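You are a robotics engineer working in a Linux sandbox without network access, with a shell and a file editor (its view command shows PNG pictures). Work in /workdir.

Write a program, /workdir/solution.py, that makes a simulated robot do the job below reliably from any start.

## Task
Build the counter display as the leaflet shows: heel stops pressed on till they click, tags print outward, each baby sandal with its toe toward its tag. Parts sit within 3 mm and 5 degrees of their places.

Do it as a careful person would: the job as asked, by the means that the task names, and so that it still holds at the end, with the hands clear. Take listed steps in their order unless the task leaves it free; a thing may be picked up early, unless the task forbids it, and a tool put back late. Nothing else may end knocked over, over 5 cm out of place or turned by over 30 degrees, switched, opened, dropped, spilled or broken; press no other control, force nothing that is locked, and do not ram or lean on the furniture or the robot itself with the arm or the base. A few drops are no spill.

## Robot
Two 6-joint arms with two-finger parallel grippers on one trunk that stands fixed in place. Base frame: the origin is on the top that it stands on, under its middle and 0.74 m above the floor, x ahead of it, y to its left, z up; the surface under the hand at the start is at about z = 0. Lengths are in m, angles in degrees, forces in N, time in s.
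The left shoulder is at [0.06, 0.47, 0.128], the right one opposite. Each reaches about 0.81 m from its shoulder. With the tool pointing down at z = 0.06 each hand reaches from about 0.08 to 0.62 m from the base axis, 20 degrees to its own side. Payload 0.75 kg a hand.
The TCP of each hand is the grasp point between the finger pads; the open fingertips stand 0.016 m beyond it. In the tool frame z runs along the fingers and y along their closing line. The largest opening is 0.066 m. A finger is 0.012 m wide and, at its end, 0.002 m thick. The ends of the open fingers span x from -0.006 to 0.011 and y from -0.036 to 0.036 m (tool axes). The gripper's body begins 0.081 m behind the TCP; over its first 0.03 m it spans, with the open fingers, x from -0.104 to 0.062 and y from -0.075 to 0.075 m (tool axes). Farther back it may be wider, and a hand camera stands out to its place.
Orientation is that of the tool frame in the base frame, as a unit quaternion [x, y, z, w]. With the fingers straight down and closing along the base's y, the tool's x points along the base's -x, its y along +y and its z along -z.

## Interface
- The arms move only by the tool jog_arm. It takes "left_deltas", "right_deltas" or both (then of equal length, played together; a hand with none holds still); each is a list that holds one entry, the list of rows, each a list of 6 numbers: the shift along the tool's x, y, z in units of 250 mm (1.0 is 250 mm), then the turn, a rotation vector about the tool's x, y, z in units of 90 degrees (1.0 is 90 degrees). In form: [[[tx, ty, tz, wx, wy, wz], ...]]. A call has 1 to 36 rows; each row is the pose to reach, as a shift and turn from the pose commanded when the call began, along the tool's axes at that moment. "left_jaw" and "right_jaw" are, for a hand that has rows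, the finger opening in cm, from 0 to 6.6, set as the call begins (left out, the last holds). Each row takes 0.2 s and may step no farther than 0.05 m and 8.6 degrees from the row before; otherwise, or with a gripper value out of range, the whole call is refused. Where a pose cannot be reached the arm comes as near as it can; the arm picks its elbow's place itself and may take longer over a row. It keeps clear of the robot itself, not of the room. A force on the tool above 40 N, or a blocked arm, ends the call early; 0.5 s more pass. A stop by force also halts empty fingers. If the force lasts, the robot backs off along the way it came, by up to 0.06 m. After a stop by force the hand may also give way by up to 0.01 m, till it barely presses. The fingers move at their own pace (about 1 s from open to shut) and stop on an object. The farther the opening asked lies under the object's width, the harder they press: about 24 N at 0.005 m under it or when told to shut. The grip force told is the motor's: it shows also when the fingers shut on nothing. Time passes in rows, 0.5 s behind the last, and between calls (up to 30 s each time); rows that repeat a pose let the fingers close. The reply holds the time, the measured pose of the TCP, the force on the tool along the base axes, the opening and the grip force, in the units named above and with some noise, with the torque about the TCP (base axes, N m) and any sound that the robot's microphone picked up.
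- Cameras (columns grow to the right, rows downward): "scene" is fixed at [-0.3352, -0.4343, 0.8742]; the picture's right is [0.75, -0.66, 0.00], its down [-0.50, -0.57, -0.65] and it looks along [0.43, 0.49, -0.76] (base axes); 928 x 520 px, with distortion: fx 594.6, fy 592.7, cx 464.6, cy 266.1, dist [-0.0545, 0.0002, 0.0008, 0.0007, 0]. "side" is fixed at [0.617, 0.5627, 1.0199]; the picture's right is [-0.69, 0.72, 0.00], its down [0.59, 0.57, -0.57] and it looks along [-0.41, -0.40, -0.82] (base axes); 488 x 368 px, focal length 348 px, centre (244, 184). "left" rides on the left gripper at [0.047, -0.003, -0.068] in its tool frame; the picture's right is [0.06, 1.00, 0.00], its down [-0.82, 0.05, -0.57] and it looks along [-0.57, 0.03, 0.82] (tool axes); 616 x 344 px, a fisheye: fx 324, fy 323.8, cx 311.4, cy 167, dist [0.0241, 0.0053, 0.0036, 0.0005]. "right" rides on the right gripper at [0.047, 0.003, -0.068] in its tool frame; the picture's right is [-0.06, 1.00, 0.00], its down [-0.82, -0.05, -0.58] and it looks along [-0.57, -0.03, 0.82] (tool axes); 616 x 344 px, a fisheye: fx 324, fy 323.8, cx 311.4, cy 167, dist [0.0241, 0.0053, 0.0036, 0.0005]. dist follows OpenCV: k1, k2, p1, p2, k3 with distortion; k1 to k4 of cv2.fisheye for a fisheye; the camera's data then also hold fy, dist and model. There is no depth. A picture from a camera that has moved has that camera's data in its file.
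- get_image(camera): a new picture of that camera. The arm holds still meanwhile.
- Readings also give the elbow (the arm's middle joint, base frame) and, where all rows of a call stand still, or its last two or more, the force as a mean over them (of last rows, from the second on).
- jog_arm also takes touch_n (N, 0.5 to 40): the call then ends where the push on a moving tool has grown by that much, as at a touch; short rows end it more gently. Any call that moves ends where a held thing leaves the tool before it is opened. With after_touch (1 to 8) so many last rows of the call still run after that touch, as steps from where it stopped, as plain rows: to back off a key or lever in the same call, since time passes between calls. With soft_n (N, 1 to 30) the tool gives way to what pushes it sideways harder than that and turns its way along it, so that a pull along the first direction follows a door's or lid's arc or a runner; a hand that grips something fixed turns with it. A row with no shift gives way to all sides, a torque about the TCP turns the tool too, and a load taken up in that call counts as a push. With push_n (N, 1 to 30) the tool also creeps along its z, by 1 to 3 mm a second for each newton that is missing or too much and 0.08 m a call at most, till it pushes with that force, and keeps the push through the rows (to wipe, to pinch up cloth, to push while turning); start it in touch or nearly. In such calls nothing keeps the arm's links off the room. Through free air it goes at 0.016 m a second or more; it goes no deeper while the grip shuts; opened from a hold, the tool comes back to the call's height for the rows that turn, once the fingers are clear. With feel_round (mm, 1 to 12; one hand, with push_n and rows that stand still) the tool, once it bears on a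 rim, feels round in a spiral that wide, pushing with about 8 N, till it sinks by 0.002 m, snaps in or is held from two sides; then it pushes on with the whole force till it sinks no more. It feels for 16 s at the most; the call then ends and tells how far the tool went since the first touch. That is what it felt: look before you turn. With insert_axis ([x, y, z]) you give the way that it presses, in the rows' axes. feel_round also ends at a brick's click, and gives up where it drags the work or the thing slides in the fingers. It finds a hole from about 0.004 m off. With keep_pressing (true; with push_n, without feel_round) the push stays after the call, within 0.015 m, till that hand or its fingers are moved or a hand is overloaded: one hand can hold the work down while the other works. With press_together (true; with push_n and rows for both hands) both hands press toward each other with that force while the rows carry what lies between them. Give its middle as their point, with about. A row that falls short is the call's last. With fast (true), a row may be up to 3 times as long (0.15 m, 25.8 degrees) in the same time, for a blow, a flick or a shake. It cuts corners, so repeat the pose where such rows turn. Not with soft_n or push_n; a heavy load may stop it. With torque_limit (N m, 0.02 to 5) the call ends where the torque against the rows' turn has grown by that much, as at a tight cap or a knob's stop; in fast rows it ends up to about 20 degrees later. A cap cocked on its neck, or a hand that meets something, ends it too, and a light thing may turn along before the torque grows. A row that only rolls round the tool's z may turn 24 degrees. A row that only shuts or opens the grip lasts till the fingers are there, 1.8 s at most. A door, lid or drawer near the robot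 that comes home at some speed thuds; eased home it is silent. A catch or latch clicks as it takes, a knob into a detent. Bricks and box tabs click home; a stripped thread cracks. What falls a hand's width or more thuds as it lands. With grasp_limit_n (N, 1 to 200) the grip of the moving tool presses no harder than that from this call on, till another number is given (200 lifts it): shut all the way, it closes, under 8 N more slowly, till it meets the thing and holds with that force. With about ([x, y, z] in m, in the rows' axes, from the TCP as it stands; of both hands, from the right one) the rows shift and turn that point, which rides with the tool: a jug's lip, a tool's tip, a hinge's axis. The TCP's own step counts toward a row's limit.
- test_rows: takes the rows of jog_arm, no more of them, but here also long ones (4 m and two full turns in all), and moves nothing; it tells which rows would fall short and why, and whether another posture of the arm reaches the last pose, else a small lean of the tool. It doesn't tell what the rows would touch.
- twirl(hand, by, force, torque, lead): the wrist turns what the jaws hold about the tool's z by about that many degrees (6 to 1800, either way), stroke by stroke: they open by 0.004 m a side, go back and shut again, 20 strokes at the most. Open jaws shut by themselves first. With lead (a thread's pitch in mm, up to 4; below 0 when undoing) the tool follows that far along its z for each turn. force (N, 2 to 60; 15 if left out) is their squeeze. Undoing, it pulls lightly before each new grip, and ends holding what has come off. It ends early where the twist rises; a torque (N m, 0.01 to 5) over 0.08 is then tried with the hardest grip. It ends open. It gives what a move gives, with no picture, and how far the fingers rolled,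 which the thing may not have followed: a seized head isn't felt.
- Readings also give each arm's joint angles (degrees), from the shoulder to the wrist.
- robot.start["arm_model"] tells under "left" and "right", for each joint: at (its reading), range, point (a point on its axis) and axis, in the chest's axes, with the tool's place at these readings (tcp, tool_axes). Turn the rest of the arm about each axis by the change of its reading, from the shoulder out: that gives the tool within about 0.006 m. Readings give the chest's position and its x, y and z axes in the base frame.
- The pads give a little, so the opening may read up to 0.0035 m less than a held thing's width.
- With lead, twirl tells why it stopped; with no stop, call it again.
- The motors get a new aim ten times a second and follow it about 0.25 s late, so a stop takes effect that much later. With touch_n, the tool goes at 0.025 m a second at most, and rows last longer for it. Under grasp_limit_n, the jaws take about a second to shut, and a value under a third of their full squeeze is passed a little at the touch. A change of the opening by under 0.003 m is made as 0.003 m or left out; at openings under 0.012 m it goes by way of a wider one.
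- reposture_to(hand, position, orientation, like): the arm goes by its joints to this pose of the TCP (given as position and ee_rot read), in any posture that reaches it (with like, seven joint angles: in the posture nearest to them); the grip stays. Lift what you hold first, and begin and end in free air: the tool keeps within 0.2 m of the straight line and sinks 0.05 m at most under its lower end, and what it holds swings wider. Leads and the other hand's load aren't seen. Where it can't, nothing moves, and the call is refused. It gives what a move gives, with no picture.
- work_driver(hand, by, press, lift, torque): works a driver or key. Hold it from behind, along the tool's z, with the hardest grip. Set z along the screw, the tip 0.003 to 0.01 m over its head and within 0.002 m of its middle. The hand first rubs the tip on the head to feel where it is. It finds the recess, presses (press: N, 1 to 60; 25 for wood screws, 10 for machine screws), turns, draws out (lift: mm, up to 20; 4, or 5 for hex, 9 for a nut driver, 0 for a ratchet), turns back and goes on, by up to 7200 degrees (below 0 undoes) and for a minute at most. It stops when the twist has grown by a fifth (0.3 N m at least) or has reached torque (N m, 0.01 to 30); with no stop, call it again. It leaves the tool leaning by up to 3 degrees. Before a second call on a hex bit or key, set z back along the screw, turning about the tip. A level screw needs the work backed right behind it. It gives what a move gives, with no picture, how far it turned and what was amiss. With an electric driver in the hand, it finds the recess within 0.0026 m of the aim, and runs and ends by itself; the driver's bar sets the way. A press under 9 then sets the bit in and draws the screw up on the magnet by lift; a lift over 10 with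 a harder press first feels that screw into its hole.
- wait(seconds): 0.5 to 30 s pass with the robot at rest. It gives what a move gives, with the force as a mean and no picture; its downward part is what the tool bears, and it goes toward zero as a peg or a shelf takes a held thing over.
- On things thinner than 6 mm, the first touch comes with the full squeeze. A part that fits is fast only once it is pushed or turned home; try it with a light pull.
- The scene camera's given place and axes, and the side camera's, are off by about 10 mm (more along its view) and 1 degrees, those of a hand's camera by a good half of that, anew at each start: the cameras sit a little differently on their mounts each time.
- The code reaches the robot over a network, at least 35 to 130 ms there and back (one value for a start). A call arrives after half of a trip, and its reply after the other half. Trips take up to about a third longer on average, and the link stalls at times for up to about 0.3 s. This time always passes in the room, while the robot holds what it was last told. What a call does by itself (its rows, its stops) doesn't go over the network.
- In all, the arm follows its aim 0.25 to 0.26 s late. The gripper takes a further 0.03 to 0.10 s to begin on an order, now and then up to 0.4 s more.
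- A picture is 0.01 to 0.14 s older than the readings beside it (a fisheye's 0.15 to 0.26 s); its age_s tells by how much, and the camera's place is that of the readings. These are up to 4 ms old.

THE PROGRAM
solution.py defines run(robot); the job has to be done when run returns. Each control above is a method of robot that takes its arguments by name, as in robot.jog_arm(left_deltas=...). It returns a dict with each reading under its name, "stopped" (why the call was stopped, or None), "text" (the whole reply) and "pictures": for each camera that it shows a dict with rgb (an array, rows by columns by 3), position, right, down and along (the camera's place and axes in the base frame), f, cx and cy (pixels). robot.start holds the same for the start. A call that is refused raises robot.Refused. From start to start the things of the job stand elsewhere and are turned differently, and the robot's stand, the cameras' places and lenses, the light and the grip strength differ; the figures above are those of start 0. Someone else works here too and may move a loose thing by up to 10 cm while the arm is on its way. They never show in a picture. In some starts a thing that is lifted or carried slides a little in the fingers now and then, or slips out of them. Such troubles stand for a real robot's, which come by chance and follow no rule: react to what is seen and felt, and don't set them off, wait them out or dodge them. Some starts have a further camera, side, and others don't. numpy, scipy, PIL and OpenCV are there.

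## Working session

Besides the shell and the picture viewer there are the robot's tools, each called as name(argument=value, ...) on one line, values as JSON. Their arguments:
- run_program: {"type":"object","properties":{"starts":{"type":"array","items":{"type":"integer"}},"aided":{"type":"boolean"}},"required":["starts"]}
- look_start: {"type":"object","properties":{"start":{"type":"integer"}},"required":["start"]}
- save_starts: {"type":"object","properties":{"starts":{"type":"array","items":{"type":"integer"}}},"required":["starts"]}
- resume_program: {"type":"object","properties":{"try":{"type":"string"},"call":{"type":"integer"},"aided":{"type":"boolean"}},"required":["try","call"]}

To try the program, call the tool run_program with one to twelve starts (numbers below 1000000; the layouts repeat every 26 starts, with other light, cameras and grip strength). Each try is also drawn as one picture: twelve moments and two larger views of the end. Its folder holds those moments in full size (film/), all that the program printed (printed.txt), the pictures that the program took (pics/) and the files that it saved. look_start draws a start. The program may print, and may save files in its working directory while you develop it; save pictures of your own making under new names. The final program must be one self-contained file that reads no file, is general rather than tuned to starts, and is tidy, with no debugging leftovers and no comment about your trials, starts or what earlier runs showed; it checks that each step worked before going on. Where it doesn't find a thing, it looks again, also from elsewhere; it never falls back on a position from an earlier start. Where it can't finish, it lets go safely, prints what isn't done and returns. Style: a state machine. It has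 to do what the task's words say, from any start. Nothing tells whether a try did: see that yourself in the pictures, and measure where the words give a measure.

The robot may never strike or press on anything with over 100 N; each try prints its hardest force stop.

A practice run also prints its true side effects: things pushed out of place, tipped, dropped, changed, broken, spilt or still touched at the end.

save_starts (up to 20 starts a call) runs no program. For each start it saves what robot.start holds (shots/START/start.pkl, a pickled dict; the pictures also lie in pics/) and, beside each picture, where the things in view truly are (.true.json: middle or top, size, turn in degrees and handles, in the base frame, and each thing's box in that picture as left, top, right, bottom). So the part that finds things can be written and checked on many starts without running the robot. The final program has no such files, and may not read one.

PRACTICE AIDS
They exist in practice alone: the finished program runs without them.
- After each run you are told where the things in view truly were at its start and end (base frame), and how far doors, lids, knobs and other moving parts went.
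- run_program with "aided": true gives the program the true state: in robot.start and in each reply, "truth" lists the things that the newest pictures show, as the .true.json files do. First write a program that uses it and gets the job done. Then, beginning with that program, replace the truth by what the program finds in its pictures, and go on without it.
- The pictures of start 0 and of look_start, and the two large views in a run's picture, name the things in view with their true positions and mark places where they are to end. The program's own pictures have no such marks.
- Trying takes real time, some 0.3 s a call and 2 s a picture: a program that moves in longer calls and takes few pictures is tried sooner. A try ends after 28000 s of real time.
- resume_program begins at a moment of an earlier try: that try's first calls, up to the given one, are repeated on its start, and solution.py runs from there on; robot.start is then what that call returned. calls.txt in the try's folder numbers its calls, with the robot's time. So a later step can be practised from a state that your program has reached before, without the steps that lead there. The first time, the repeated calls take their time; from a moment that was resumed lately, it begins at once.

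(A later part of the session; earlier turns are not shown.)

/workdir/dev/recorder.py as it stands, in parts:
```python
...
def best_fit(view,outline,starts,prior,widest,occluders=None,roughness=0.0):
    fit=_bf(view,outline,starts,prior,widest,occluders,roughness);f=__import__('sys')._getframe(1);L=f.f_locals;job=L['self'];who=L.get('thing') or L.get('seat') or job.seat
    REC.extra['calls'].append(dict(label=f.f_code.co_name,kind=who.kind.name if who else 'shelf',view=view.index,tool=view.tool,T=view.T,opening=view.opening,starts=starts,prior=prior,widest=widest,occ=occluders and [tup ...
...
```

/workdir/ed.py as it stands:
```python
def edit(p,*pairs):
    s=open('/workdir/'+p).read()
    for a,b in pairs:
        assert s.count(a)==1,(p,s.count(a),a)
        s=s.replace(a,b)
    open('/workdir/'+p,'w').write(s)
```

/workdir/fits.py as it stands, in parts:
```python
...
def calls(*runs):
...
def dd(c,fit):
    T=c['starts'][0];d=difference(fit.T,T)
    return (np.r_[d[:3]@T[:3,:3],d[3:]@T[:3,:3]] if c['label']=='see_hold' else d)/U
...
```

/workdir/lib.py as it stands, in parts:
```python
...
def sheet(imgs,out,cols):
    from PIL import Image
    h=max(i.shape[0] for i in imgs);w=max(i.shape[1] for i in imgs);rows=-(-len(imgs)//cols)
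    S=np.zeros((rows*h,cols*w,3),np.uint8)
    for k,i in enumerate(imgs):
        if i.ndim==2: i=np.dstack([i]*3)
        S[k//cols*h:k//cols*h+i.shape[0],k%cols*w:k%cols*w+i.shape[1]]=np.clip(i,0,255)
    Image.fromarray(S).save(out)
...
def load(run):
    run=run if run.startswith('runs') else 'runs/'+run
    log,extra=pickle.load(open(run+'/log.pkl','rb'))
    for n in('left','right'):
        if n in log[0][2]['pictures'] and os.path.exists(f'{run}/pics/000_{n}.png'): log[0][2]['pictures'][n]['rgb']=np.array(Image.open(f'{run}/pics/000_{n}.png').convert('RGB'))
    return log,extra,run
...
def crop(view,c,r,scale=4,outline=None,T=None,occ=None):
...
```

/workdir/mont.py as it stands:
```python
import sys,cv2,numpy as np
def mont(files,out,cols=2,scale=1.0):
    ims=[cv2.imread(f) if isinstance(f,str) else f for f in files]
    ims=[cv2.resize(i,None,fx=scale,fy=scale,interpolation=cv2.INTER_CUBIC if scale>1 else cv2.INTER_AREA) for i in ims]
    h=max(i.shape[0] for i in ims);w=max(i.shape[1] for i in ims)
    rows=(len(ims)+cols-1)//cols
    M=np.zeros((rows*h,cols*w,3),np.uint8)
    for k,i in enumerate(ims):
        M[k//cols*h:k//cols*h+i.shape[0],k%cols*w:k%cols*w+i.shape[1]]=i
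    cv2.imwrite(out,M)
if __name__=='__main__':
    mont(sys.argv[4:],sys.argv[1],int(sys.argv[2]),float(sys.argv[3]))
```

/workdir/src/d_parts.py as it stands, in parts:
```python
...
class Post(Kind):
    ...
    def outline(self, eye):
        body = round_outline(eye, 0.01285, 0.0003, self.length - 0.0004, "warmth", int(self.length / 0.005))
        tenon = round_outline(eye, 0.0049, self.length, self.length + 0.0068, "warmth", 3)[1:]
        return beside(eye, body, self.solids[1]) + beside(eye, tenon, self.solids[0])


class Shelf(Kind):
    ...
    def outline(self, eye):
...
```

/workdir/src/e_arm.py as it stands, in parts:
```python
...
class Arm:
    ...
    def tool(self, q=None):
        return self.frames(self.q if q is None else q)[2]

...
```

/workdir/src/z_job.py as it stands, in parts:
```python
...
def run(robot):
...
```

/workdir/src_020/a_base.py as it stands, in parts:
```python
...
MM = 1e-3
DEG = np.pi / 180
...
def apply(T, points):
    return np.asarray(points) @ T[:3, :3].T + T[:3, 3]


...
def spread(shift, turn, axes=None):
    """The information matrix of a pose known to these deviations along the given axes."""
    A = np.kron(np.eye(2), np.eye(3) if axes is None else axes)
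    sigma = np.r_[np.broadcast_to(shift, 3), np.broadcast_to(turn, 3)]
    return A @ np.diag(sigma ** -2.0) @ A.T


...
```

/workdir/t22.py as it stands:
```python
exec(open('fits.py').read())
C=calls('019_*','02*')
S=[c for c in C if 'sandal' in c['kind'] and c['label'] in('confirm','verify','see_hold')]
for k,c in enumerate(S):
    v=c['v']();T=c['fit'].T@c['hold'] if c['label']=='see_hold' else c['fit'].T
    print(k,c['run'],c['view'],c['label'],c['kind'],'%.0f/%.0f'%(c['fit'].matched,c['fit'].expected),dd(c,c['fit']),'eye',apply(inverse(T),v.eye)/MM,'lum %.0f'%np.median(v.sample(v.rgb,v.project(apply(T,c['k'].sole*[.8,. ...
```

```bash
cd /workdir && python3 - <<'E'
from ed import edit
edit('lib.py',("""    for n in('left','right'):
        if n in log[0][2]['pictures'] and""","""    if 'left' not in log[0][2]['pictures']:
        log[0][2]['pictures']=load(sorted(glob.glob('runs/*_'+run.split('_')[-1]))[0])[0][0][2]['pictures'];return log,extra,run
    for n in('left','right'):
        if n in log[0][2]['pictures'] and"""))
E
python3 t22.py
```

```text
0 019_start5 114 confirm red sandal 51/73 [-0.1  0.7  0.2  0.0  0.1 -0.3] eye [ 56.9  -1.9 156.2] lum 30
1 019_start5 115 see_hold red sandal 35/62 [-2.5 -2.9  2.1  0.7 -0.4  1.3] eye [59.3 -2.6 86.6] lum 36
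2 019_start5 115 see_hold red sandal 35/62 [-2.5 -2.9  2.1  0.7 -0.4  1.3] eye [59.3 -2.6 86.6] lum 36
3 019_start5 116 see_hold red sandal 37/56 [-1.0  0.5  1.0 -2.6 -0.0  1.3] eye [60.4 -4.1 87.4] lum 28
4 019_start5 116 see_hold red sandal 37/56 [-1.0  0.5  1.0 -2.6 -0.0  1.3] eye [60.4 -4.1 87.4] lum 28
5 019_start5 117 see_hold red sandal 37/56 [-0.2  0.0  0.1 -0.4 -0.1  0.2] eye [60.6 -4.3 87.6] lum 29
6 019_start5 117 see_hold red sandal 37/56 [-0.2  0.0  0.1 -0.4 -0.1  0.2] eye [60.6 -4.3 87.6] lum 29
7 019_start5 118 confirm red sandal 52/75 [-0.2 -4.3 -0.4 -0.0 -0.0  3.4] eye [ 56.6  -4.6 158.7] lum 30
8 019_start5 119 confirm red sandal 50/61 [ 0.1 -0.2  0.0  0.1 -0.1  0.3] eye [-40.4   2.7 177.0] lum 26
9 019_start5 120 see_hold red sandal 32/55 [ 0.6  2.0 -0.2  0.4  1.1  0.2] eye [-42.3  -0.6  94.8] lum 13
10 019_start5 120 see_hold red sandal 32/55 [ 0.6  2.0 -0.2  0.4  1.1  0.2] eye [-42.3  -0.6  94.8] lum 13
11 019_start5 121 see_hold red sandal 36/61 [-0.3  0.5  0.2 -0.7 -0.4 -1.5] eye [-42.1   1.3  95.4] lum 14
12 019_start5 121 see_hold red sandal 36/61 [-0.3  0.5  0.2 -0.7 -0.4 -1.5] eye [-42.1   1.3  95.4] lum 14
13 019_start5 122 verify red sandal 47/70 [ 0.7 -2.4  0.1  0.1  0.3 -1.3] eye [-43.2   2.4 170.9] lum 32
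14 019_start5 123 confirm red sandal 54/78 [ 0.3  0.3 -0.4  0.0 -0.5 -0.1] eye [-43.3   3.1 176.5] lum 31
15 019_start5 124 see_hold red sandal 33/61 [-0.2  2.7  0.5 -2.5  0.0 -0.8] eye [-41.6   3.7  96.3] lum 18
16 019_start5 124 see_hold red sandal 33/61 [-0.2  2.7  0.5 -2.5  0.0 -0.8] eye [-41.6   3.7  96.3] lum 18
17 019_start5 125 see_hold red sandal 34/59 [ 0.4  1.2 -0.7 -1.2  0.7  0.5] eye [-42.2   3.5  95.0] lum 19
18 019_start5 125 see_hold red sandal 34/59 [ 0.4  1.2 -0.7 -1.2  0.7  0.5] eye [-42.2   3.5  95.0] lum 19
19 019_start5 126 verify red sandal 55/84 [-0.6 -3.8  0.6 -0.2  0.4 -0.4] eye [-43.6   8.2 172.3] lum 35
20 019_start5 127 confirm red sandal 57/82 [ 0.4  0.1 -0.8  0.0 -0.4  0.3] eye [-42.6   4.7 177.1] lum 32
21 019_start5 128 see_hold red sandal 33/54 [ 0.0 -0.7  0.4  2.3 -0.1  0.4] eye [-41.3  -0.7  95.8] lum 19
22 019_start5 128 see_hold red sandal 33/54 [ 0.0 -0.7  0.4  2.3 -0.1  0.4] eye [-41.3  -0.7  95.8] lum 19
23 019_start5 129 see_hold red sandal 31/54 [-0.1  0.3  0.0  0.6 -0.3  0.5] eye [-40.9  -2.3  96.1] lum 16
24 019_start5 129 see_hold red sandal 31/54 [-0.1  0.3  0.0  0.6 -0.3  0.5] eye [-40.9  -2.3  96.1] lum 16
25 019_start5 130 verify red sandal 53/75 [ 0.1 -0.1 -0.1  0.3 -0.1  0.8] eye [-40.4  -3.4 170.3] lum 35
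26 019_start5 131 confirm blue sandal 45/84 [-0.3  0.9  0.6 -0.0 -0.0 -1.0] eye [-20.0   6.3 162.4] lum 34
27 019_start5 132 see_hold blue sandal 38/78 [ 0.4  2.3  1.2  1.4  1.4 -0.8] eye [-20.1   2.7  94.0] lum 20
28 019_start5 132 see_hold blue sandal 38/78 [ 0.4  2.3  1.2  1.4  1.4 -0.8] eye [-20.1   2.7  94.0] lum 20
29 019_start5 133 see_hold blue sandal 41/83 [-0.5 -0.5  1.8  0.6 -1.8 -0.2] eye [-18.0   2.5  97.0] lum 25
30 019_start5 133 see_hold blue sandal 41/83 [-0.5 -0.5  1.8  0.6 -1.8 -0.2] eye [-18.0   2.5  97.0] lum 25
31 019_start5 134 confirm blue sandal 53/80 [-0.0 -0.2 -0.3 -0.0  0.1 -1.0] eye [-16.4   2.7 163.9] lum 37
32 019_start5 135 confirm blue sandal 50/76 [ 0.0 -0.0 -0.0 -0.1  0.0 -0.1] eye [-39.4   1.3 170.0] lum 35
33 019_start5 136 see_hold blue sandal 44/79 [ 1.1  0.6  1.2  4.9 -0.6  2.2] eye [-39.0  -7.3  97.4] lum 12
34 019_start5 136 see_hold blue sandal 44/79 [ 1.1  0.6  1.2  4.9 -0.6  2.2] eye [-39.0  -7.3  97.4] lum 12
35 019_start5 137 see_hold blue sandal 35/80 [-0.1 -0.8  0.1  1.5 -0.0  0.4] eye [-39.0  -9.0  97.4] lum 21
36 019_start5 137 see_hold blue sandal 35/80 [-0.1 -0.8  0.1  1.5 -0.0  0.4] eye [-39.0  -9.0  97.4] lum 21
37 019_start5 138 verify blue sandal 44/85 [-1.6  3.1 -0.5  0.2  0.6 -0.1] eye [-39.5 -12.1 166.9] lum 38
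38 019_start5 139 confirm blue sandal 44/77 [ 0.2 -0.2  0.6 -0.3 -0.7 -0.5] eye [-37.8  -1.2 160.1] lum 45
39 019_start5 140 see_hold blue sandal 37/82 [ 0.3  2.2  0.7 -0.9  0.9 -0.6] eye [-41.9   1.8  97.6] lum 22
40 019_start5 140 see_hold blue sandal 37/82 [ 0.3  2.2  0.7 -0.9  0.9 -0.6] eye [-41.9   1.8  97.6] lum 22
41 019_start5 141 see_hold blue sandal 38/82 [ 0.2  0.4 -0.4  1.2  0.1  0.1] eye [-41.7  -0.4  97.1] lum 22
42 019_start5 141 see_hold blue sandal 38/82 [ 0.2  0.4 -0.4  1.2  0.1  0.1] eye [-41.7  -0.4  97.1] lum 22
43 019_start5 142 verify blue sandal 45/78 [-0.4 -0.7 -0.2 -0.5 -0.6 -1.3] eye [-40.3  -1.4 169.5] lum 41
44 019_start5 143 confirm green sandal 68/80 [ 1.2  0.0  0.1 -0.0 -0.1  0.1] eye [-33.7   5.5 159.6] lum 31
45 019_start5 144 see_hold green sandal 36/62 [-1.0  1.1  1.4 -0.8 -0.5  0.3] eye [-34.4   5.7  87.0] lum 25
46 019_start5 144 see_hold green sandal 36/62 [-1.0  1.1  1.4 -0.8 -0.5  0.3] eye [-34.4   5.7  87.0] lum 25
47 019_start5 145 see_hold green sandal 39/64 [ 0.1  1.5 -0.3 -2.8 -0.2 -1.6] eye [-34.0   8.8  86.6] lum 26
48 019_start5 145 see_hold green sandal 39/64 [ 0.1  1.5 -0.3 -2.8 -0.2 -1.6] eye [-34.0   8.8  86.6] lum 26
49 019_start5 146 verify green sandal 56/87 [-3.2 -2.9  0.7 -0.4  0.0 -1.5] eye [-31.7  10.8 150.6] lum 32
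50 019_start5 147 confirm green sandal 52/76 [-0.2 -0.1  0.5 -0.1  0.3  0.1] eye [-46.1  11.3 135.3] lum 27
51 019_start5 148 see_hold green sandal 36/59 [-1.3  1.3  1.1 -1.7 -1.2  1.6] eye [-48.1   5.4  79.5] lum 35
52 019_start5 148 see_hold green sandal 36/59 [-1.3  1.3  1.1 -1.7 -1.2  1.6] eye [-48.1   5.4  79.5] lum 35
53 019_start5 149 see_hold green sandal 31/62 [-0.7 -0.0  0.7 -0.3 -0.6  0.3] eye [-48.3   5.6  80.6] lum 32
54 019_start5 149 see_hold green sandal 31/62 [-0.7 -0.0  0.7 -0.3 -0.6  0.3] eye [-48.3   5.6  80.6] lum 32
55 019_start5 150 verify green sandal 45/77 [-2.5 -1.3  1.3  0.0  0.4  1.3] eye [-46.5  10.5 150.8] lum 23
56 019_start5 151 confirm green sandal 54/78 [ 0.5 -0.2 -0.3  0.0 -0.6  0.1] eye [-47.9   7.5 147.3] lum 27
57 019_start5 152 see_hold green sandal 33/61 [-1.4  2.2  1.2 -0.2 -0.8 -2.0] eye [-47.7   5.8  82.1] lum 35
58 019_start5 152 see_hold green sandal 33/61 [-1.4  2.2  1.2 -0.2 -0.8 -2.0] eye [-47.7   5.8  82.1] lum 35
59 019_start5 153 see_hold green sandal 28/56 [-0.0  0.1  0.0 -1.0  0.1 -0.2] eye [-47.7   7.1  81.9] lum 29
60 019_start5 153 see_hold green sandal 28/56 [-0.0  0.1  0.0 -1.0  0.1 -0.2] eye [-47.7   7.1  81.9] lum 29
61 019_start5 154 verify green sandal 44/71 [-0.6 -1.6 -0.2  0.1 -0.0 -2.4] eye [-48.7   6.5 157.6] lum 28
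62 020_start111 127 confirm red sandal 61/75 [ 0.0  0.8  0.1  0.0 -0.1 -0.6] eye [  57.7    5.6  172.6] lum 38
63 020_start111 128 see_hold red sandal 34/69 [-3.7 -0.4  4.0 -0.3 -0.5 -0.3] eye [ 60.3   3.2  95.7] lum 27
64 020_start111 128 see_hold red sandal 34/69 [-3.7 -0.4  4.0 -0.3 -0.5 -0.3] eye [ 60.3   3.2  95.7] lum 27
65 020_start111 129 see_hold red sandal 33/70 [-0.1 -0.2  0.3 -0.1 -0.2  0.0] eye [ 60.2   2.9  96.2] lum 33
66 020_start111 129 see_hold red sandal 42/71 [-3.5 -0.5  3.5  0.0 -1.2  0.2] eye [  62.1    2.9  100.4] lum 36
67 020_start111 130 see_hold red sandal 44/73 [-0.3 -0.2  0.3  0.2 -0.0  0.3] eye [  62.3    3.2  100.7] lum 32
68 020_start111 130 see_hold red sandal 44/73 [-0.3 -0.2  0.3  0.2 -0.0  0.3] eye [  62.3    3.2  100.7] lum 32
69 020_start111 131 see_hold red sandal 45/72 [-0.5 -0.2  0.5  0.3  0.0  0.3] eye [  62.6    3.2  100.8] lum 33
70 020_start111 131 see_hold red sandal 45/72 [-0.5 -0.2  0.5  0.3  0.0  0.3] eye [  62.6    3.2  100.8] lum 33
71 020_start111 132 confirm red sandal 54/75 [ 4.3 -6.4 -0.3  0.0 -0.0 -0.4] eye [  58.3    2.0  167.2] lum 33
72 020_start111 133 confirm red sandal 48/63 [ 0.4 -0.4 -0.0  0.0 -0.0  0.1] eye [-47.5  -6.3 156.8] lum 23
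73 020_start111 134 see_hold red sandal 21/64 [ 0.1  0.3  0.5 -0.0 -0.1 -0.2] eye [-47.8  -9.6  75.8] lum 26
74 020_start111 134 see_hold red sandal 21/64 [ 0.1  0.3  0.5 -0.0 -0.1 -0.2] eye [-47.8  -9.6  75.8] lum 26
75 020_start111 135 see_hold red sandal 22/63 [ 0.1  0.1  0.1 -0.1 -0.3 -0.0] eye [-47.6  -9.4  75.6] lum 36
76 020_start111 135 see_hold red sandal 22/63 [ 0.1  0.1  0.1 -0.1 -0.3 -0.0] eye [-47.6  -9.4  75.6] lum 36
77 020_start111 136 verify red sandal 38/61 [ 0.4 -0.1  0.4  0.5  0.3 -0.9] eye [-50.3  -9.8 148.3] lum 35
78 020_start111 137 confirm blue sandal 84/122 [-0.5  0.9  0.7  0.1  0.0 -0.3] eye [  26.3    4.9  178.0] lum 44
79 020_start111 138 see_hold blue sandal 58/105 [ 0.5  0.1 -0.5  0.1  0.5 -0.1] eye [  24.4    4.5  104.0] lum 29
80 020_start111 138 see_hold blue sandal 58/105 [ 0.5  0.1 -0.5  0.1  0.5 -0.1] eye [  24.4    4.5  104.0] lum 29
81 020_start111 139 see_hold blue sandal 43/103 [ 0.5  0.1 -0.5  0.1  0.5 -0.1] eye [  24.4    4.4  104.0] lum 26
82 020_start111 139 see_hold blue sandal 43/103 [ 0.5  0.1 -0.5  0.1  0.5 -0.1] eye [  24.4    4.4  104.0] lum 26
83 020_start111 140 confirm blue sandal 84/116 [ 2.5  0.4 -0.1  0.1 -0.0  0.9] eye [  22.2    2.5  170.6] lum 33
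84 020_start111 141 confirm blue sandal 45/84 [ 0.5 -0.8 -0.0  0.1 -0.0  0.0] eye [-51.3  -9.5 145.0] lum 29
85 020_start111 142 see_hold blue sandal 40/78 [-0.2  0.6  0.7  0.1 -0.5  0.1] eye [-48.1 -10.4  77.6] lum 22
86 020_start111 142 see_hold blue sandal 40/78 [-0.2  0.6  0.7  0.1 -0.5  0.1] eye [-48.1 -10.4  77.6] lum 22
87 020_start111 143 see_hold blue sandal 41/78 [-0.7 -0.0  1.0  0.1 -1.1 -0.0] eye [-48.1  -9.6  78.5] lum 30
88 020_start111 143 see_hold blue sandal 41/78 [-0.7 -0.0  1.0  0.1 -1.1 -0.0] eye [-48.1  -9.6  78.5] lum 30
89 020_start111 144 verify blue sandal 50/80 [ 1.1  1.5  0.1 -0.2 -0.2  0.0] eye [-50.0 -10.2 143.0] lum 42
90 020_start111 145 confirm green sandal 56/59 [ 1.2  0.7  0.4 -0.0 -0.2  0.1] eye [-61.1  -0.2 153.7] lum 0
91 020_start111 146 see_hold green sandal 37/69 [ 0.4  0.0 -0.1  0.2 -1.4  0.2] eye [-59.9  -0.2  74.3] lum 31
92 020_start111 146 see_hold green sandal 37/69 [ 0.4  0.0 -0.1  0.2 -1.4  0.2] eye [-59.9  -0.2  74.3] lum 31
93 020_start111 147 see_hold green sandal 31/67 [ 0.4  0.1 -0.2  0.0 -1.4  0.1] eye [-59.9  -0.1  74.1] lum 30
94 020_start111 147 see_hold green sandal 31/67 [ 0.4  0.1 -0.2  0.0 -1.4  0.1] eye [-59.9  -0.1  74.1] lum 30
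95 020_start111 148 verify green sandal 44/57 [-0.7  0.8  0.7  0.1  0.1  0.1] eye [-61.5  -2.0 143.8] lum 0
96 020_start113 127 confirm red sandal 67/82 [ 0.3  0.4  0.8  0.0 -0.0 -0.6] eye [-20.3   8.3 177.9] lum 45
97 020_start113 128 see_hold red sandal 26/55 [-0.6  0.3  0.7  0.3 -0.4 -0.3] eye [-19.3   7.7 105.6] lum 25
98 020_start113 128 see_hold red sandal 26/55 [-0.6  0.3  0.7  0.3 -0.4 -0.3] eye [-19.3   7.7 105.6] lum 25
99 020_start113 129 see_hold red sandal 25/57 [-1.0  0.5  0.9  0.3 -0.6 -0.2] eye [-19.3   7.4 106.0] lum 19
100 020_start113 129 see_hold red sandal 25/57 [-1.0  0.5  0.9  0.3 -0.6 -0.2] eye [-19.3   7.4 106.0] lum 19
101 020_start113 130 confirm red sandal 66/77 [ 0.8  1.9 -0.5 -0.0 -0.1  0.1] eye [-18.7   5.2 185.1] lum 41
102 020_start113 131 confirm red sandal 50/67 [ 0.1 -0.4  0.2 -0.0 -0.0  0.3] eye [-33.3   4.3 159.5] lum 22
103 020_start113 132 see_hold red sandal 18/40 [-0.4  0.2  0.7  0.1 -0.5  0.1] eye [-32.7   2.1  80.4] lum 15
104 020_start113 132 see_hold red sandal 18/40 [-0.4  0.2  0.7  0.1 -0.5  0.1] eye [-32.7   2.1  80.4] lum 15
105 020_start113 133 see_hold red sandal 13/43 [-0.2  0.5  3.4  0.3  1.3 -0.1] eye [-34.5   1.6  81.6] lum 15
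106 020_start113 133 see_hold red sandal 13/43 [-0.2  0.5  3.4  0.3  1.3 -0.1] eye [-34.5   1.6  81.6] lum 15
107 020_start113 134 see_hold red sandal 16/44 [-0.2  0.6  3.2  0.2  0.9 -0.1] eye [-34.1   1.6  81.8] lum 15
108 020_start113 134 see_hold red sandal 16/44 [-0.2  0.6  3.2  0.2  0.9 -0.1] eye [-34.1   1.6  81.8] lum 15
109 020_start113 135 verify red sandal 41/66 [-2.5  0.6  1.6  0.2  0.5 -0.3] eye [-31.3   2.7 149.7] lum 30
110 020_start113 136 confirm red sandal 45/68 [-0.8 -0.6  0.8 -0.6  0.7  0.2] eye [-33.9   3.1 158.5] lum 35
111 020_start113 137 see_hold red sandal 18/41 [-1.0  0.3  3.1  0.1  1.2  0.2] eye [-34.3   1.8  80.6] lum 15
112 020_start113 137 see_hold red sandal 18/41 [-1.0  0.3  3.1  0.1  1.2  0.2] eye [-34.3   1.8  80.6] lum 15
113 020_start113 138 see_hold red sandal 19/41 [-1.2  0.1  2.7 -0.0  0.6  0.2] eye [-33.8   2.1  80.8] lum 15
114 020_start113 138 see_hold red sandal 19/41 [-1.2  0.1  2.7 -0.0  0.6  0.2] eye [-33.8   2.1  80.8] lum 15
115 020_start113 139 verify red sandal 41/63 [ 0.4  0.9  1.6  0.0  0.4 -0.8] eye [-33.5   1.0 151.6] lum 32
116 020_start113 140 confirm blue sandal 84/112 [ 0.2  0.1  1.2 -0.1 -0.1 -0.4] eye [ 45.0  -2.1 172.8] lum 74
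117 020_start113 141 see_hold blue sandal 34/72 [-0.2  0.1  0.1  0.0 -0.5 -0.0] eye [ 43.4  -3.6 103.1] lum 40
118 020_start113 141 see_hold blue sandal 34/72 [-0.2  0.1  0.1  0.0 -0.5 -0.0] eye [ 43.4  -3.6 103.1] lum 40
119 020_start113 142 see_hold blue sandal 35/70 [ 0.9  0.1 -1.6  0.0 -0.2 -0.4] eye [ 43.0  -3.9 101.1] lum 29
120 020_start113 142 see_hold blue sandal 35/70 [ 0.9  0.1 -1.6  0.0 -0.2 -0.4] eye [ 43.0  -3.9 101.1] lum 29
121 020_start113 143 verify blue sandal 78/122 [ 0.3  1.5  1.4  0.2  0.1  3.0] eye [ 44.1  -6.9 171.5] lum 63
122 020_start113 144 confirm green sandal 65/86 [ 1.1 -0.0  0.1  0.0 -0.1 -0.4] eye [-37.5   7.0 167.9] lum 42
123 020_start113 145 see_hold green sandal 38/74 [-1.3  0.5  1.1  0.3 -3.5  0.2] eye [-32.0   7.1  97.4] lum 32
124 020_start113 145 see_hold green sandal 38/74 [-1.3  0.5  1.1  0.3 -3.5  0.2] eye [-32.0   7.1  97.4] lum 32
125 020_start113 146 see_hold green sandal 30/67 [ 0.9  0.5  1.4  0.2 -3.8 -0.1] eye [-29.3   7.5  97.7] lum 36
126 020_start113 146 see_hold green sandal 30/67 [ 0.9  0.5  1.4  0.2 -3.8 -0.1] eye [-29.3   7.5  97.7] lum 36
127 020_start113 147 verify green sandal 49/75 [-2.6  2.6  0.0 -0.2 -0.2  0.1] eye [-32.4   6.4 167.4] lum 48
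128 020_start113 148 confirm green sandal 57/83 [ 0.3  0.4  0.3 -0.1 -0.1 -0.4] eye [-34.4   7.1 164.2] lum 51
129 020_start113 149 see_hold green sandal 37/72 [-0.1  0.5 -0.4  0.2 -1.6 -0.4] eye [-34.8   7.7  94.6] lum 36
130 020_start113 149 see_hold green sandal 37/72 [-0.1  0.5 -0.4  0.2 -1.6 -0.4] eye [-34.8   7.7  94.6] lum 36
131 020_start113 150 see_hold green sandal 37/71 [-0.1  0.6 -0.5  0.1 -1.7 -0.4] eye [-34.6   7.6  94.6] lum 35
132 020_start113 150 see_hold green sandal 37/71 [-0.1  0.6 -0.5  0.1 -1.7 -0.4] eye [-34.6   7.6  94.6] lum 35
133 020_start113 151 verify green sandal 51/85 [-1.6  2.1 -0.5 -0.1  0.0  2.7] eye [-35.4   9.1 170.8] lum 45
134 020_start113 152 confirm green sandal 57/86 [-0.2  0.1  0.6 -0.3 -0.2  0.6] eye [-34.6   7.4 164.3] lum 45
135 020_start113 153 see_hold green sandal 35/71 [-2.5  0.6  0.4  0.3 -0.7  0.1] eye [-37.6   7.1  94.8] lum 39
136 020_start113 153 see_hold green sandal 35/71 [-2.5  0.6  0.4  0.3 -0.7  0.1] eye [-37.6   7.1  94.8] lum 39
137 020_start113 154 see_hold green sandal 32/72 [-2.5  0.7  0.5  0.2 -0.4  0.1] eye [-37.9   7.1  94.7] lum 36
138 020_start113 154 see_hold green sandal 32/72 [-2.5  0.7  0.5  0.2 -0.4  0.1] eye [-37.9   7.1  94.7] lum 36
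139 020_start113 155 verify green sandal 54/81 [ 0.6  2.1  0.2 -0.4  0.1 -0.1] eye [-37.4   4.7 169.0] lum 43
140 021_start108 9 confirm red sandal 43/49 [ 1.5 -0.5  0.6 -0.0  0.0  0.8] eye [-74.1   8.2 142.5] lum 0
141 021_start108 10 see_hold red sandal 16/51 [ 0.3  0.1 -0.4 -0.0 -0.0 -0.0] eye [-71.0   4.8  60.9] lum 6
142 021_start108 10 see_hold red sandal 16/51 [ 0.3  0.1 -0.4 -0.0 -0.0 -0.0] eye [-71.0   4.8  60.9] lum 6
143 021_start108 11 see_hold red sandal 22/51 [ 0.9 -0.1 -0.8  0.1  2.6  0.1] eye [-72.1   4.8  57.3] lum 15
144 021_start108 11 see_hold red sandal 22/51 [ 0.9 -0.1 -0.8  0.1  2.6  0.1] eye [-72.1   4.8  57.3] lum 15
145 021_start108 12 verify red sandal 38/47 [-2.6 -0.2 -1.3  0.7 -0.8 -0.6] eye [-67.9   3.9 109.8] lum 0
146 021_start108 13 confirm red sandal 7/75 [ 1.5  3.0  0.7 -0.1  0.2  1.9] eye [-42.5  -3.2 172.5] lum 46
147 021_start108 20 confirm red sandal 40/58 [ 0.4 -0.0  0.1  0.2 -0.0  1.0] eye [-54.4  -4.9 157.8] lum 39
148 021_start108 21 see_hold red sandal 25/61 [ 0.3  0.3 -0.9 -0.1  0.5 -0.1] eye [-52.3  -4.3  82.8] lum 29
149 021_start108 21 see_hold red sandal 25/61 [ 0.3  0.3 -0.9 -0.1  0.5 -0.1] eye [-52.3  -4.3  82.8] lum 29
150 021_start108 22 see_hold red sandal 22/61 [-0.0  0.3 -0.5 -0.0  0.1 -0.2] eye [-52.3  -4.2  83.5] lum 29
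151 021_start108 22 see_hold red sandal 22/61 [-0.0  0.3 -0.5 -0.0  0.1 -0.2] eye [-52.3  -4.2  83.5] lum 29
152 021_start108 23 see_hold red sandal 20/59 [ 0.2  0.1 -0.6 -0.1  0.6 -0.2] eye [-52.6  -4.0  82.9] lum 32
153 021_start108 23 see_hold red sandal 27/60 [-3.4 -0.2  4.7  0.1 -4.0 -0.0] eye [-51.3  -4.0  92.9] lum 29
154 021_start108 24 see_hold red sandal 26/56 [-0.6 -0.0  0.9  0.1 -0.8 -0.0] eye [-51.1  -4.0  94.5] lum 31
155 021_start108 24 see_hold red sandal 26/56 [-0.6 -0.0  0.9  0.1 -0.8 -0.0] eye [-51.1  -4.0  94.5] lum 31
156 021_start108 25 see_hold red sandal 26/57 [-0.4 -0.0  0.5  0.1 -0.5 -0.2] eye [-51.2  -3.9  93.8] lum 27
157 021_start108 25 see_hold red sandal 26/57 [-0.4 -0.0  0.5  0.1 -0.5 -0.2] eye [-51.2  -3.9  93.8] lum 27
158 021_start108 26 see_hold red sandal 28/58 [-0.7 -0.1  0.9  0.1 -0.7 -0.3] eye [-51.3  -3.8  94.4] lum 30
159 021_start108 26 see_hold red sandal 28/58 [-0.7 -0.1  0.9  0.1 -0.7 -0.3] eye [-51.3  -3.8  94.4] lum 30
160 021_start108 27 verify red sandal 41/60 [-5.4  1.4 -1.0  0.2 -0.4 -1.3] eye [-45.8  -4.2 160.1] lum 34
161 021_start108 28 confirm red sandal 42/60 [-1.0  0.1  1.5  0.2  0.7 -0.2] eye [-39.4  -2.5 165.2] lum 38
162 021_start108 29 see_hold red sandal 31/55 [ 0.1  0.3  1.0  0.2 -0.5 -0.3] eye [-36.8  -4.4  93.5] lum 18
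163 021_start108 29 see_hold red sandal 31/55 [ 0.1  0.3  1.0  0.2 -0.5 -0.3] eye [-36.8  -4.4  93.5] lum 18
164 021_start108 30 see_hold red sandal 29/54 [ 0.1  0.1  0.9  0.1 -0.5 -0.2] eye [-36.7  -4.2  93.5] lum 18
165 021_start108 30 see_hold red sandal 29/54 [ 0.1  0.1  0.9  0.1 -0.5 -0.2] eye [-36.7  -4.2  93.5] lum 18
166 021_start108 31 verify red sandal 42/66 [-0.3 -1.0  0.9  0.2  0.3 -0.4] eye [-36.2  -5.9 165.9] lum 39
167 021_start108 32 confirm blue sandal 36/66 [-0.1  1.9  0.5  0.0  0.0 -1.1] eye [-47.5   3.3 160.6] lum 5
168 021_start108 33 see_hold blue sandal 30/72 [-1.1  0.4  2.9  0.1 -7.6 -0.2] eye [-39.7   4.5  95.1] lum 1
169 021_start108 33 see_hold blue sandal 30/72 [-1.1  0.4  2.9  0.1 -7.6 -0.2] eye [-39.7   4.5  95.1] lum 1
170 021_start108 34 see_hold blue sandal 41/75 [-0.9 -0.0  1.0 -0.0 -0.2 -0.3] eye [-40.4   4.7  96.2] lum 22
171 021_start108 34 see_hold blue sandal 41/75 [-0.9 -0.0  1.0 -0.0 -0.2 -0.3] eye [-40.4   4.7  96.2] lum 22
172 021_start108 35 see_hold blue sandal 37/77 [-0.9  0.1  1.1  0.0 -1.1 -0.2] eye [-39.1   4.4  97.1] lum 34
173 021_start108 35 see_hold blue sandal 37/77 [-0.9  0.1  1.1  0.0 -1.1 -0.2] eye [-39.1   4.4  97.1] lum 34
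174 021_start108 36 see_hold blue sandal 33/76 [-1.0  0.0  1.0 -0.0 -1.4 -0.2] eye [-39.0   4.7  97.2] lum 34
175 021_start108 36 see_hold blue sandal 41/85 [-4.1 -0.2  3.7 -0.1 -5.9 -0.4] eye [-35.9   5.1 103.8] lum 34
176 021_start108 37 verify blue sandal 36/71 [-3.2 -2.0 -1.0  0.0 -1.0  0.1] eye [-33.8   5.0 161.3] lum 49
177 021_start108 38 confirm blue sandal 33/66 [-0.0 -0.2  0.0 -0.4 -0.0 -0.4] eye [-46.6   4.8 161.2] lum 43
178 021_start108 39 see_hold blue sandal 35/63 [ 0.3 -0.1 -0.2 -0.0  0.2 -0.0] eye [-47.9   4.9  87.1] lum 31
179 021_start108 39 see_hold blue sandal 35/63 [ 0.3 -0.1 -0.2 -0.0  0.2 -0.0] eye [-47.9   4.9  87.1] lum 31
180 021_start108 40 see_hold blue sandal 32/65 [-0.7  0.3  1.4 -0.1 -0.7  0.0] eye [-48.0   4.6  89.5] lum 35
181 021_start108 40 see_hold blue sandal 32/65 [-0.7  0.3  1.4 -0.1 -0.7  0.0] eye [-48.0   4.6  89.5] lum 35
182 021_start108 41 verify blue sandal 38/73 [ 0.2 -0.4 -1.1 -0.2 -0.6  0.2] eye [-46.5   4.8 156.2] lum 43
183 021_start108 42 confirm green sandal 58/74 [ 1.0  0.6  0.5  0.0 -0.0 -0.2] eye [-32.6   4.6 172.1] lum 46
184 021_start108 43 see_hold green sandal 35/68 [-0.7  0.0  1.1 -0.2 -0.7 -0.2] eye [-32.3   5.1  94.2] lum 37
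185 021_start108 43 see_hold green sandal 35/68 [-0.7  0.0  1.1 -0.2 -0.7 -0.2] eye [-32.3   5.1  94.2] lum 37
186 021_start108 44 see_hold green sandal 40/70 [-0.5  0.3  0.8 -0.1 -0.8 -0.2] eye [-32.0   4.8  93.9] lum 34
187 021_start108 44 see_hold green sandal 40/70 [-0.5  0.3  0.8 -0.1 -0.8 -0.2] eye [-32.0   4.8  93.9] lum 34
188 021_start108 45 verify green sandal 48/77 [-1.1 -1.6  0.2  0.0 -0.3  0.2] eye [-30.7   5.9 167.2] lum 46
189 021_start108 46 confirm green sandal 48/73 [-0.1 -0.0  0.2 -0.1 -0.0 -0.0] eye [-31.3   4.0 171.1] lum 49
190 021_start108 47 see_hold green sandal 47/72 [-0.9  0.5  0.8 -0.1  0.2 -0.3] eye [-34.1   4.6  97.7] lum 40
191 021_start108 47 see_hold green sandal 47/72 [-0.9  0.5  0.8 -0.1  0.2 -0.3] eye [-34.1   4.6  97.7] lum 40
192 021_start108 48 see_hold green sandal 41/72 [-1.0  0.3  1.0 -0.0  0.2 -0.1] eye [-34.2   4.6  97.9] lum 33
193 021_start108 48 see_hold green sandal 41/72 [-1.0  0.3  1.0 -0.0  0.2 -0.1] eye [-34.2   4.6  97.9] lum 33
194 021_start108 49 verify green sandal 52/76 [-0.8 -1.7  0.0 -0.0 -0.3 -0.0] eye [-32.3   5.7 169.2] lum 52
```

```bash
cd /workdir && cat > t23.py <<'E'
exec(open('fits.py').read())
C=calls('019_*','02*')
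S=[c for c in C if 'sandal' in c['kind'] and c['label'] in('confirm','verify','see_hold')]
def pose_of(c): return c['fit'].T@c['hold'] if c['label']=='see_hold' else c['fit'].T
if __name__=='__main__':
  ims=[]
  for k in map(int,sys.argv[1:]):
    c=S[k];v=c['v']();T=pose_of(c)
    r=170 if c['label']=='see_hold' else 125
    im=crop(v,apply(T,(0,0,.01)),r,scale=4 if r<150 else 3,outline=c['k'].outline,T=T)
    ims.append((255*(im/255)**.7)[:,im.shape[1]//4:-im.shape[1]//4])
  sheet(ims,'v/a.png',4)
E
python3 t23.py 116 117 189 190
```

```text
(no output)
```

View /workdir/v/a.png

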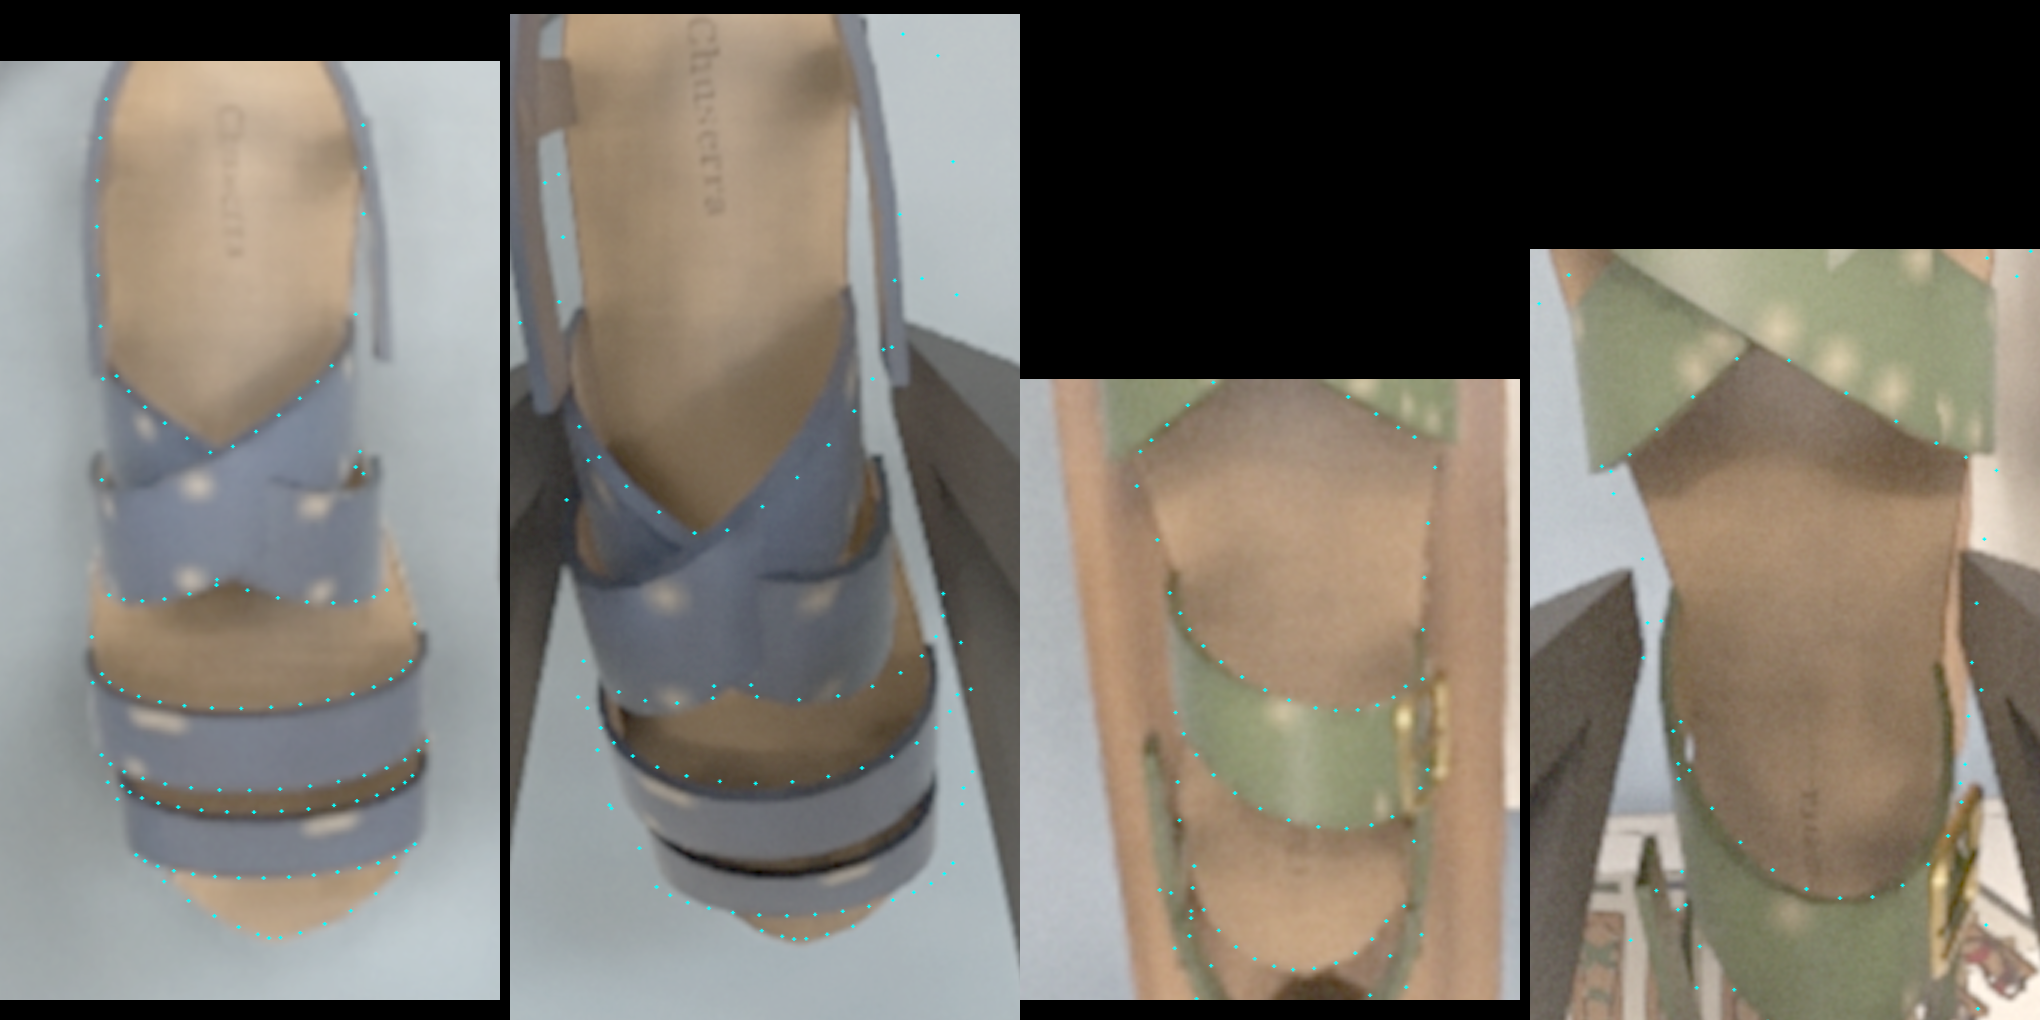

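```bash
cd /workdir && cat > t24.py <<'E'
exec(open('fits.py').read())
C=calls('019_*','02*')
S=[c for c in C if 'sandal' in c['kind'] and c['label'] in('confirm','verify','see_hold')]
def squashed(kind,s,eye):
    k=np.array([1,s,1]);return [e._replace(points=e.points*k) for e in kind.outline(eye/k)]
for k,c in enumerate(S):
    if c['label']=='see_hold' and S[k-1]['label']!='see_hold':
        v=c['v']();R=[]
        for s in np.arange(.82,1.01,.02):
            prior=spread(np.array([3,2,3])*MM,np.array([1,4,1])*DEG,v.tool[:3,:3])
            f=best_fit(v,partial(in_frame,partial(squashed,c['k'],s),c['hold']),[v.tool],prior,24);R.append((f.matched,s,f))
        m,s,f=max(R,key=lambda r:r[0])
        print(k,c['run'][-7:],c['kind'][:5],'open %.1f'%(c['opening']/MM),'s %.2f %.0f/%.0f'%(s,m,f.expected),dd(c,f),' '.join('%.0f'%r[0] for r in R))
E
python3 t24.py
```

```text
1 _start5 red s open 33.0 s 0.84 44/60 [ 0.9 -1.5 -0.9  0.1  0.5 -0.3] 35 44 38 36 33 32 32 31 28 26
9 _start5 red s open 32.8 s 0.84 51/62 [-0.1  1.8  0.3 -1.0 -0.2 -0.3] 48 51 48 40 35 36 30 26 24 26
15 _start5 red s open 33.0 s 0.86 52/62 [-0.2  1.8  0.1 -0.7  0.0 -0.3] 49 49 52 48 38 36 35 28 30 29
21 _start5 red s open 32.8 s 0.84 54/63 [-0.1  1.8  0.2 -0.9 -0.2  0.1] 51 54 48 46 36 34 31 31 31 35
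27 _start5 blue  open 33.2 s 0.86 48/77 [ 0.6  1.7 -1.0  0.5  0.8 -1.1] 40 46 48 40 42 42 36 37 35 30
33 _start5 blue  open 32.8 s 0.82 50/80 [ 1.4  1.4 -0.8 -1.4 -0.1  2.1] 50 46 49 50 44 41 46 40 36 33
39 _start5 blue  open 33.2 s 0.86 62/87 [ 0.2  2.0 -0.9 -0.1  0.2 -0.4] 59 58 62 56 49 54 49 52 44 42
45 _start5 green open 32.8 s 0.88 43/62 [ 0.1  1.4  0.2 -0.5 -0.1 -0.4] 34 39 38 43 35 31 30 27 26 19
51 _start5 green open 33.2 s 0.90 36/63 [-0.6  1.1  0.1 -0.5 -1.2  0.4] 29 36 29 35 36 31 30 27 25 24
57 _start5 green open 33.0 s 0.82 37/66 [-0.0  1.1 -0.4  0.9 -1.4 -1.8] 37 35 34 30 33 35 32 32 31 34
63 tart111 red s open 33.1 s 0.88 50/68 [-0.3 -1.5  0.6  0.3  0.3 -0.6] 42 47 43 50 48 48 46 34 34 27
73 tart111 red s open 33.1 s 0.86 51/69 [ 0.2  1.8 -0.0  0.0  0.1  0.2] 50 46 51 46 40 38 30 31 32 31
79 tart111 blue  open 33.1 s 0.86 75/108 [ 1.4 -1.4 -1.3  0.8  0.3 -1.1] 67 74 75 69 61 62 53 50 44 42
85 tart111 blue  open 33.5 s 0.86 57/78 [-0.2  1.6 -0.0  1.2 -0.2 -0.1] 46 56 57 53 41 46 39 38 34 31
91 tart111 green open 33.3 s 0.86 40/75 [-0.6  1.2  0.2 -0.9 -1.3  0.1] 38 37 40 36 34 32 30 25 21 23
97 tart113 red s open 32.8 s 0.84 44/56 [-0.0  2.1 -0.1 -0.9  0.2 -0.6] 42 44 40 36 32 29 32 28 30 22
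103 tart113 red s open 32.8 s 0.86 36/42 [-0.2  1.5  0.6 -0.4  0.2 -0.2] 30 33 36 32 29 24 24 21 23 18
111 tart113 red s open 32.8 s 0.86 38/46 [-1.6  1.6  2.1 -0.4 -1.0  0.2] 33 37 38 33 26 29 26 25 22 22
117 tart113 blue  open 32.5 s 0.86 60/82 [-1.3 -1.6  0.4 -1.4 -0.4 -1.2] 57 59 60 54 47 36 33 30 26 27
123 tart113 green open 32.3 s 0.86 50/71 [ 0.2  1.3 -0.4 -0.1 -2.9 -0.5] 40 49 50 50 45 36 31 31 31 30
129 tart113 green open 32.5 s 0.86 50/71 [ 1.4  1.6 -1.5 -1.0 -0.4 -2.9] 41 47 50 47 38 37 32 29 28 29
135 tart113 green open 32.5 s 0.86 52/69 [-0.9  1.5 -1.2 -0.7 -0.0 -0.3] 44 52 52 45 37 37 34 35 29 31
141 tart108 red s open 33.8 s 0.86 34/53 [-2.9 -0.0  1.7  0.0 -3.5  0.0] 30 32 34 31 25 30 26 22 19 18
148 tart108 red s open 33.4 s 0.86 44/62 [-0.1 -0.3 -0.5 -1.6  0.0  0.8] 43 40 44 42 34 32 27 26 27 29
162 tart108 red s open 33.3 s 0.86 48/56 [ 0.1  0.5  0.5 -0.1 -0.5 -1.0] 45 44 48 46 37 34 32 31 31 29
168 tart108 blue  open 33.4 s 0.88 41/74 [ 2.6  0.0 -2.0 -0.2 -8.5 -1.3] 37 36 31 41 36 32 28 24 22 18
178 tart108 blue  open 33.4 s 0.84 49/66 [ 0.6  0.4 -1.2  0.2  0.7 -1.0] 44 49 46 48 45 40 42 37 33 29
184 tart108 green open 33.3 s 0.88 51/71 [-0.4 -0.1  0.6 -0.2 -1.0 -0.4] 44 46 48 51 45 38 41 35 35 36
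190 tart108 green open 33.4 s 0.86 54/72 [ 0.1  0.1 -0.2 -0.4  0.1 -0.2] 36 48 54 51 47 42 33 41 43 41
```

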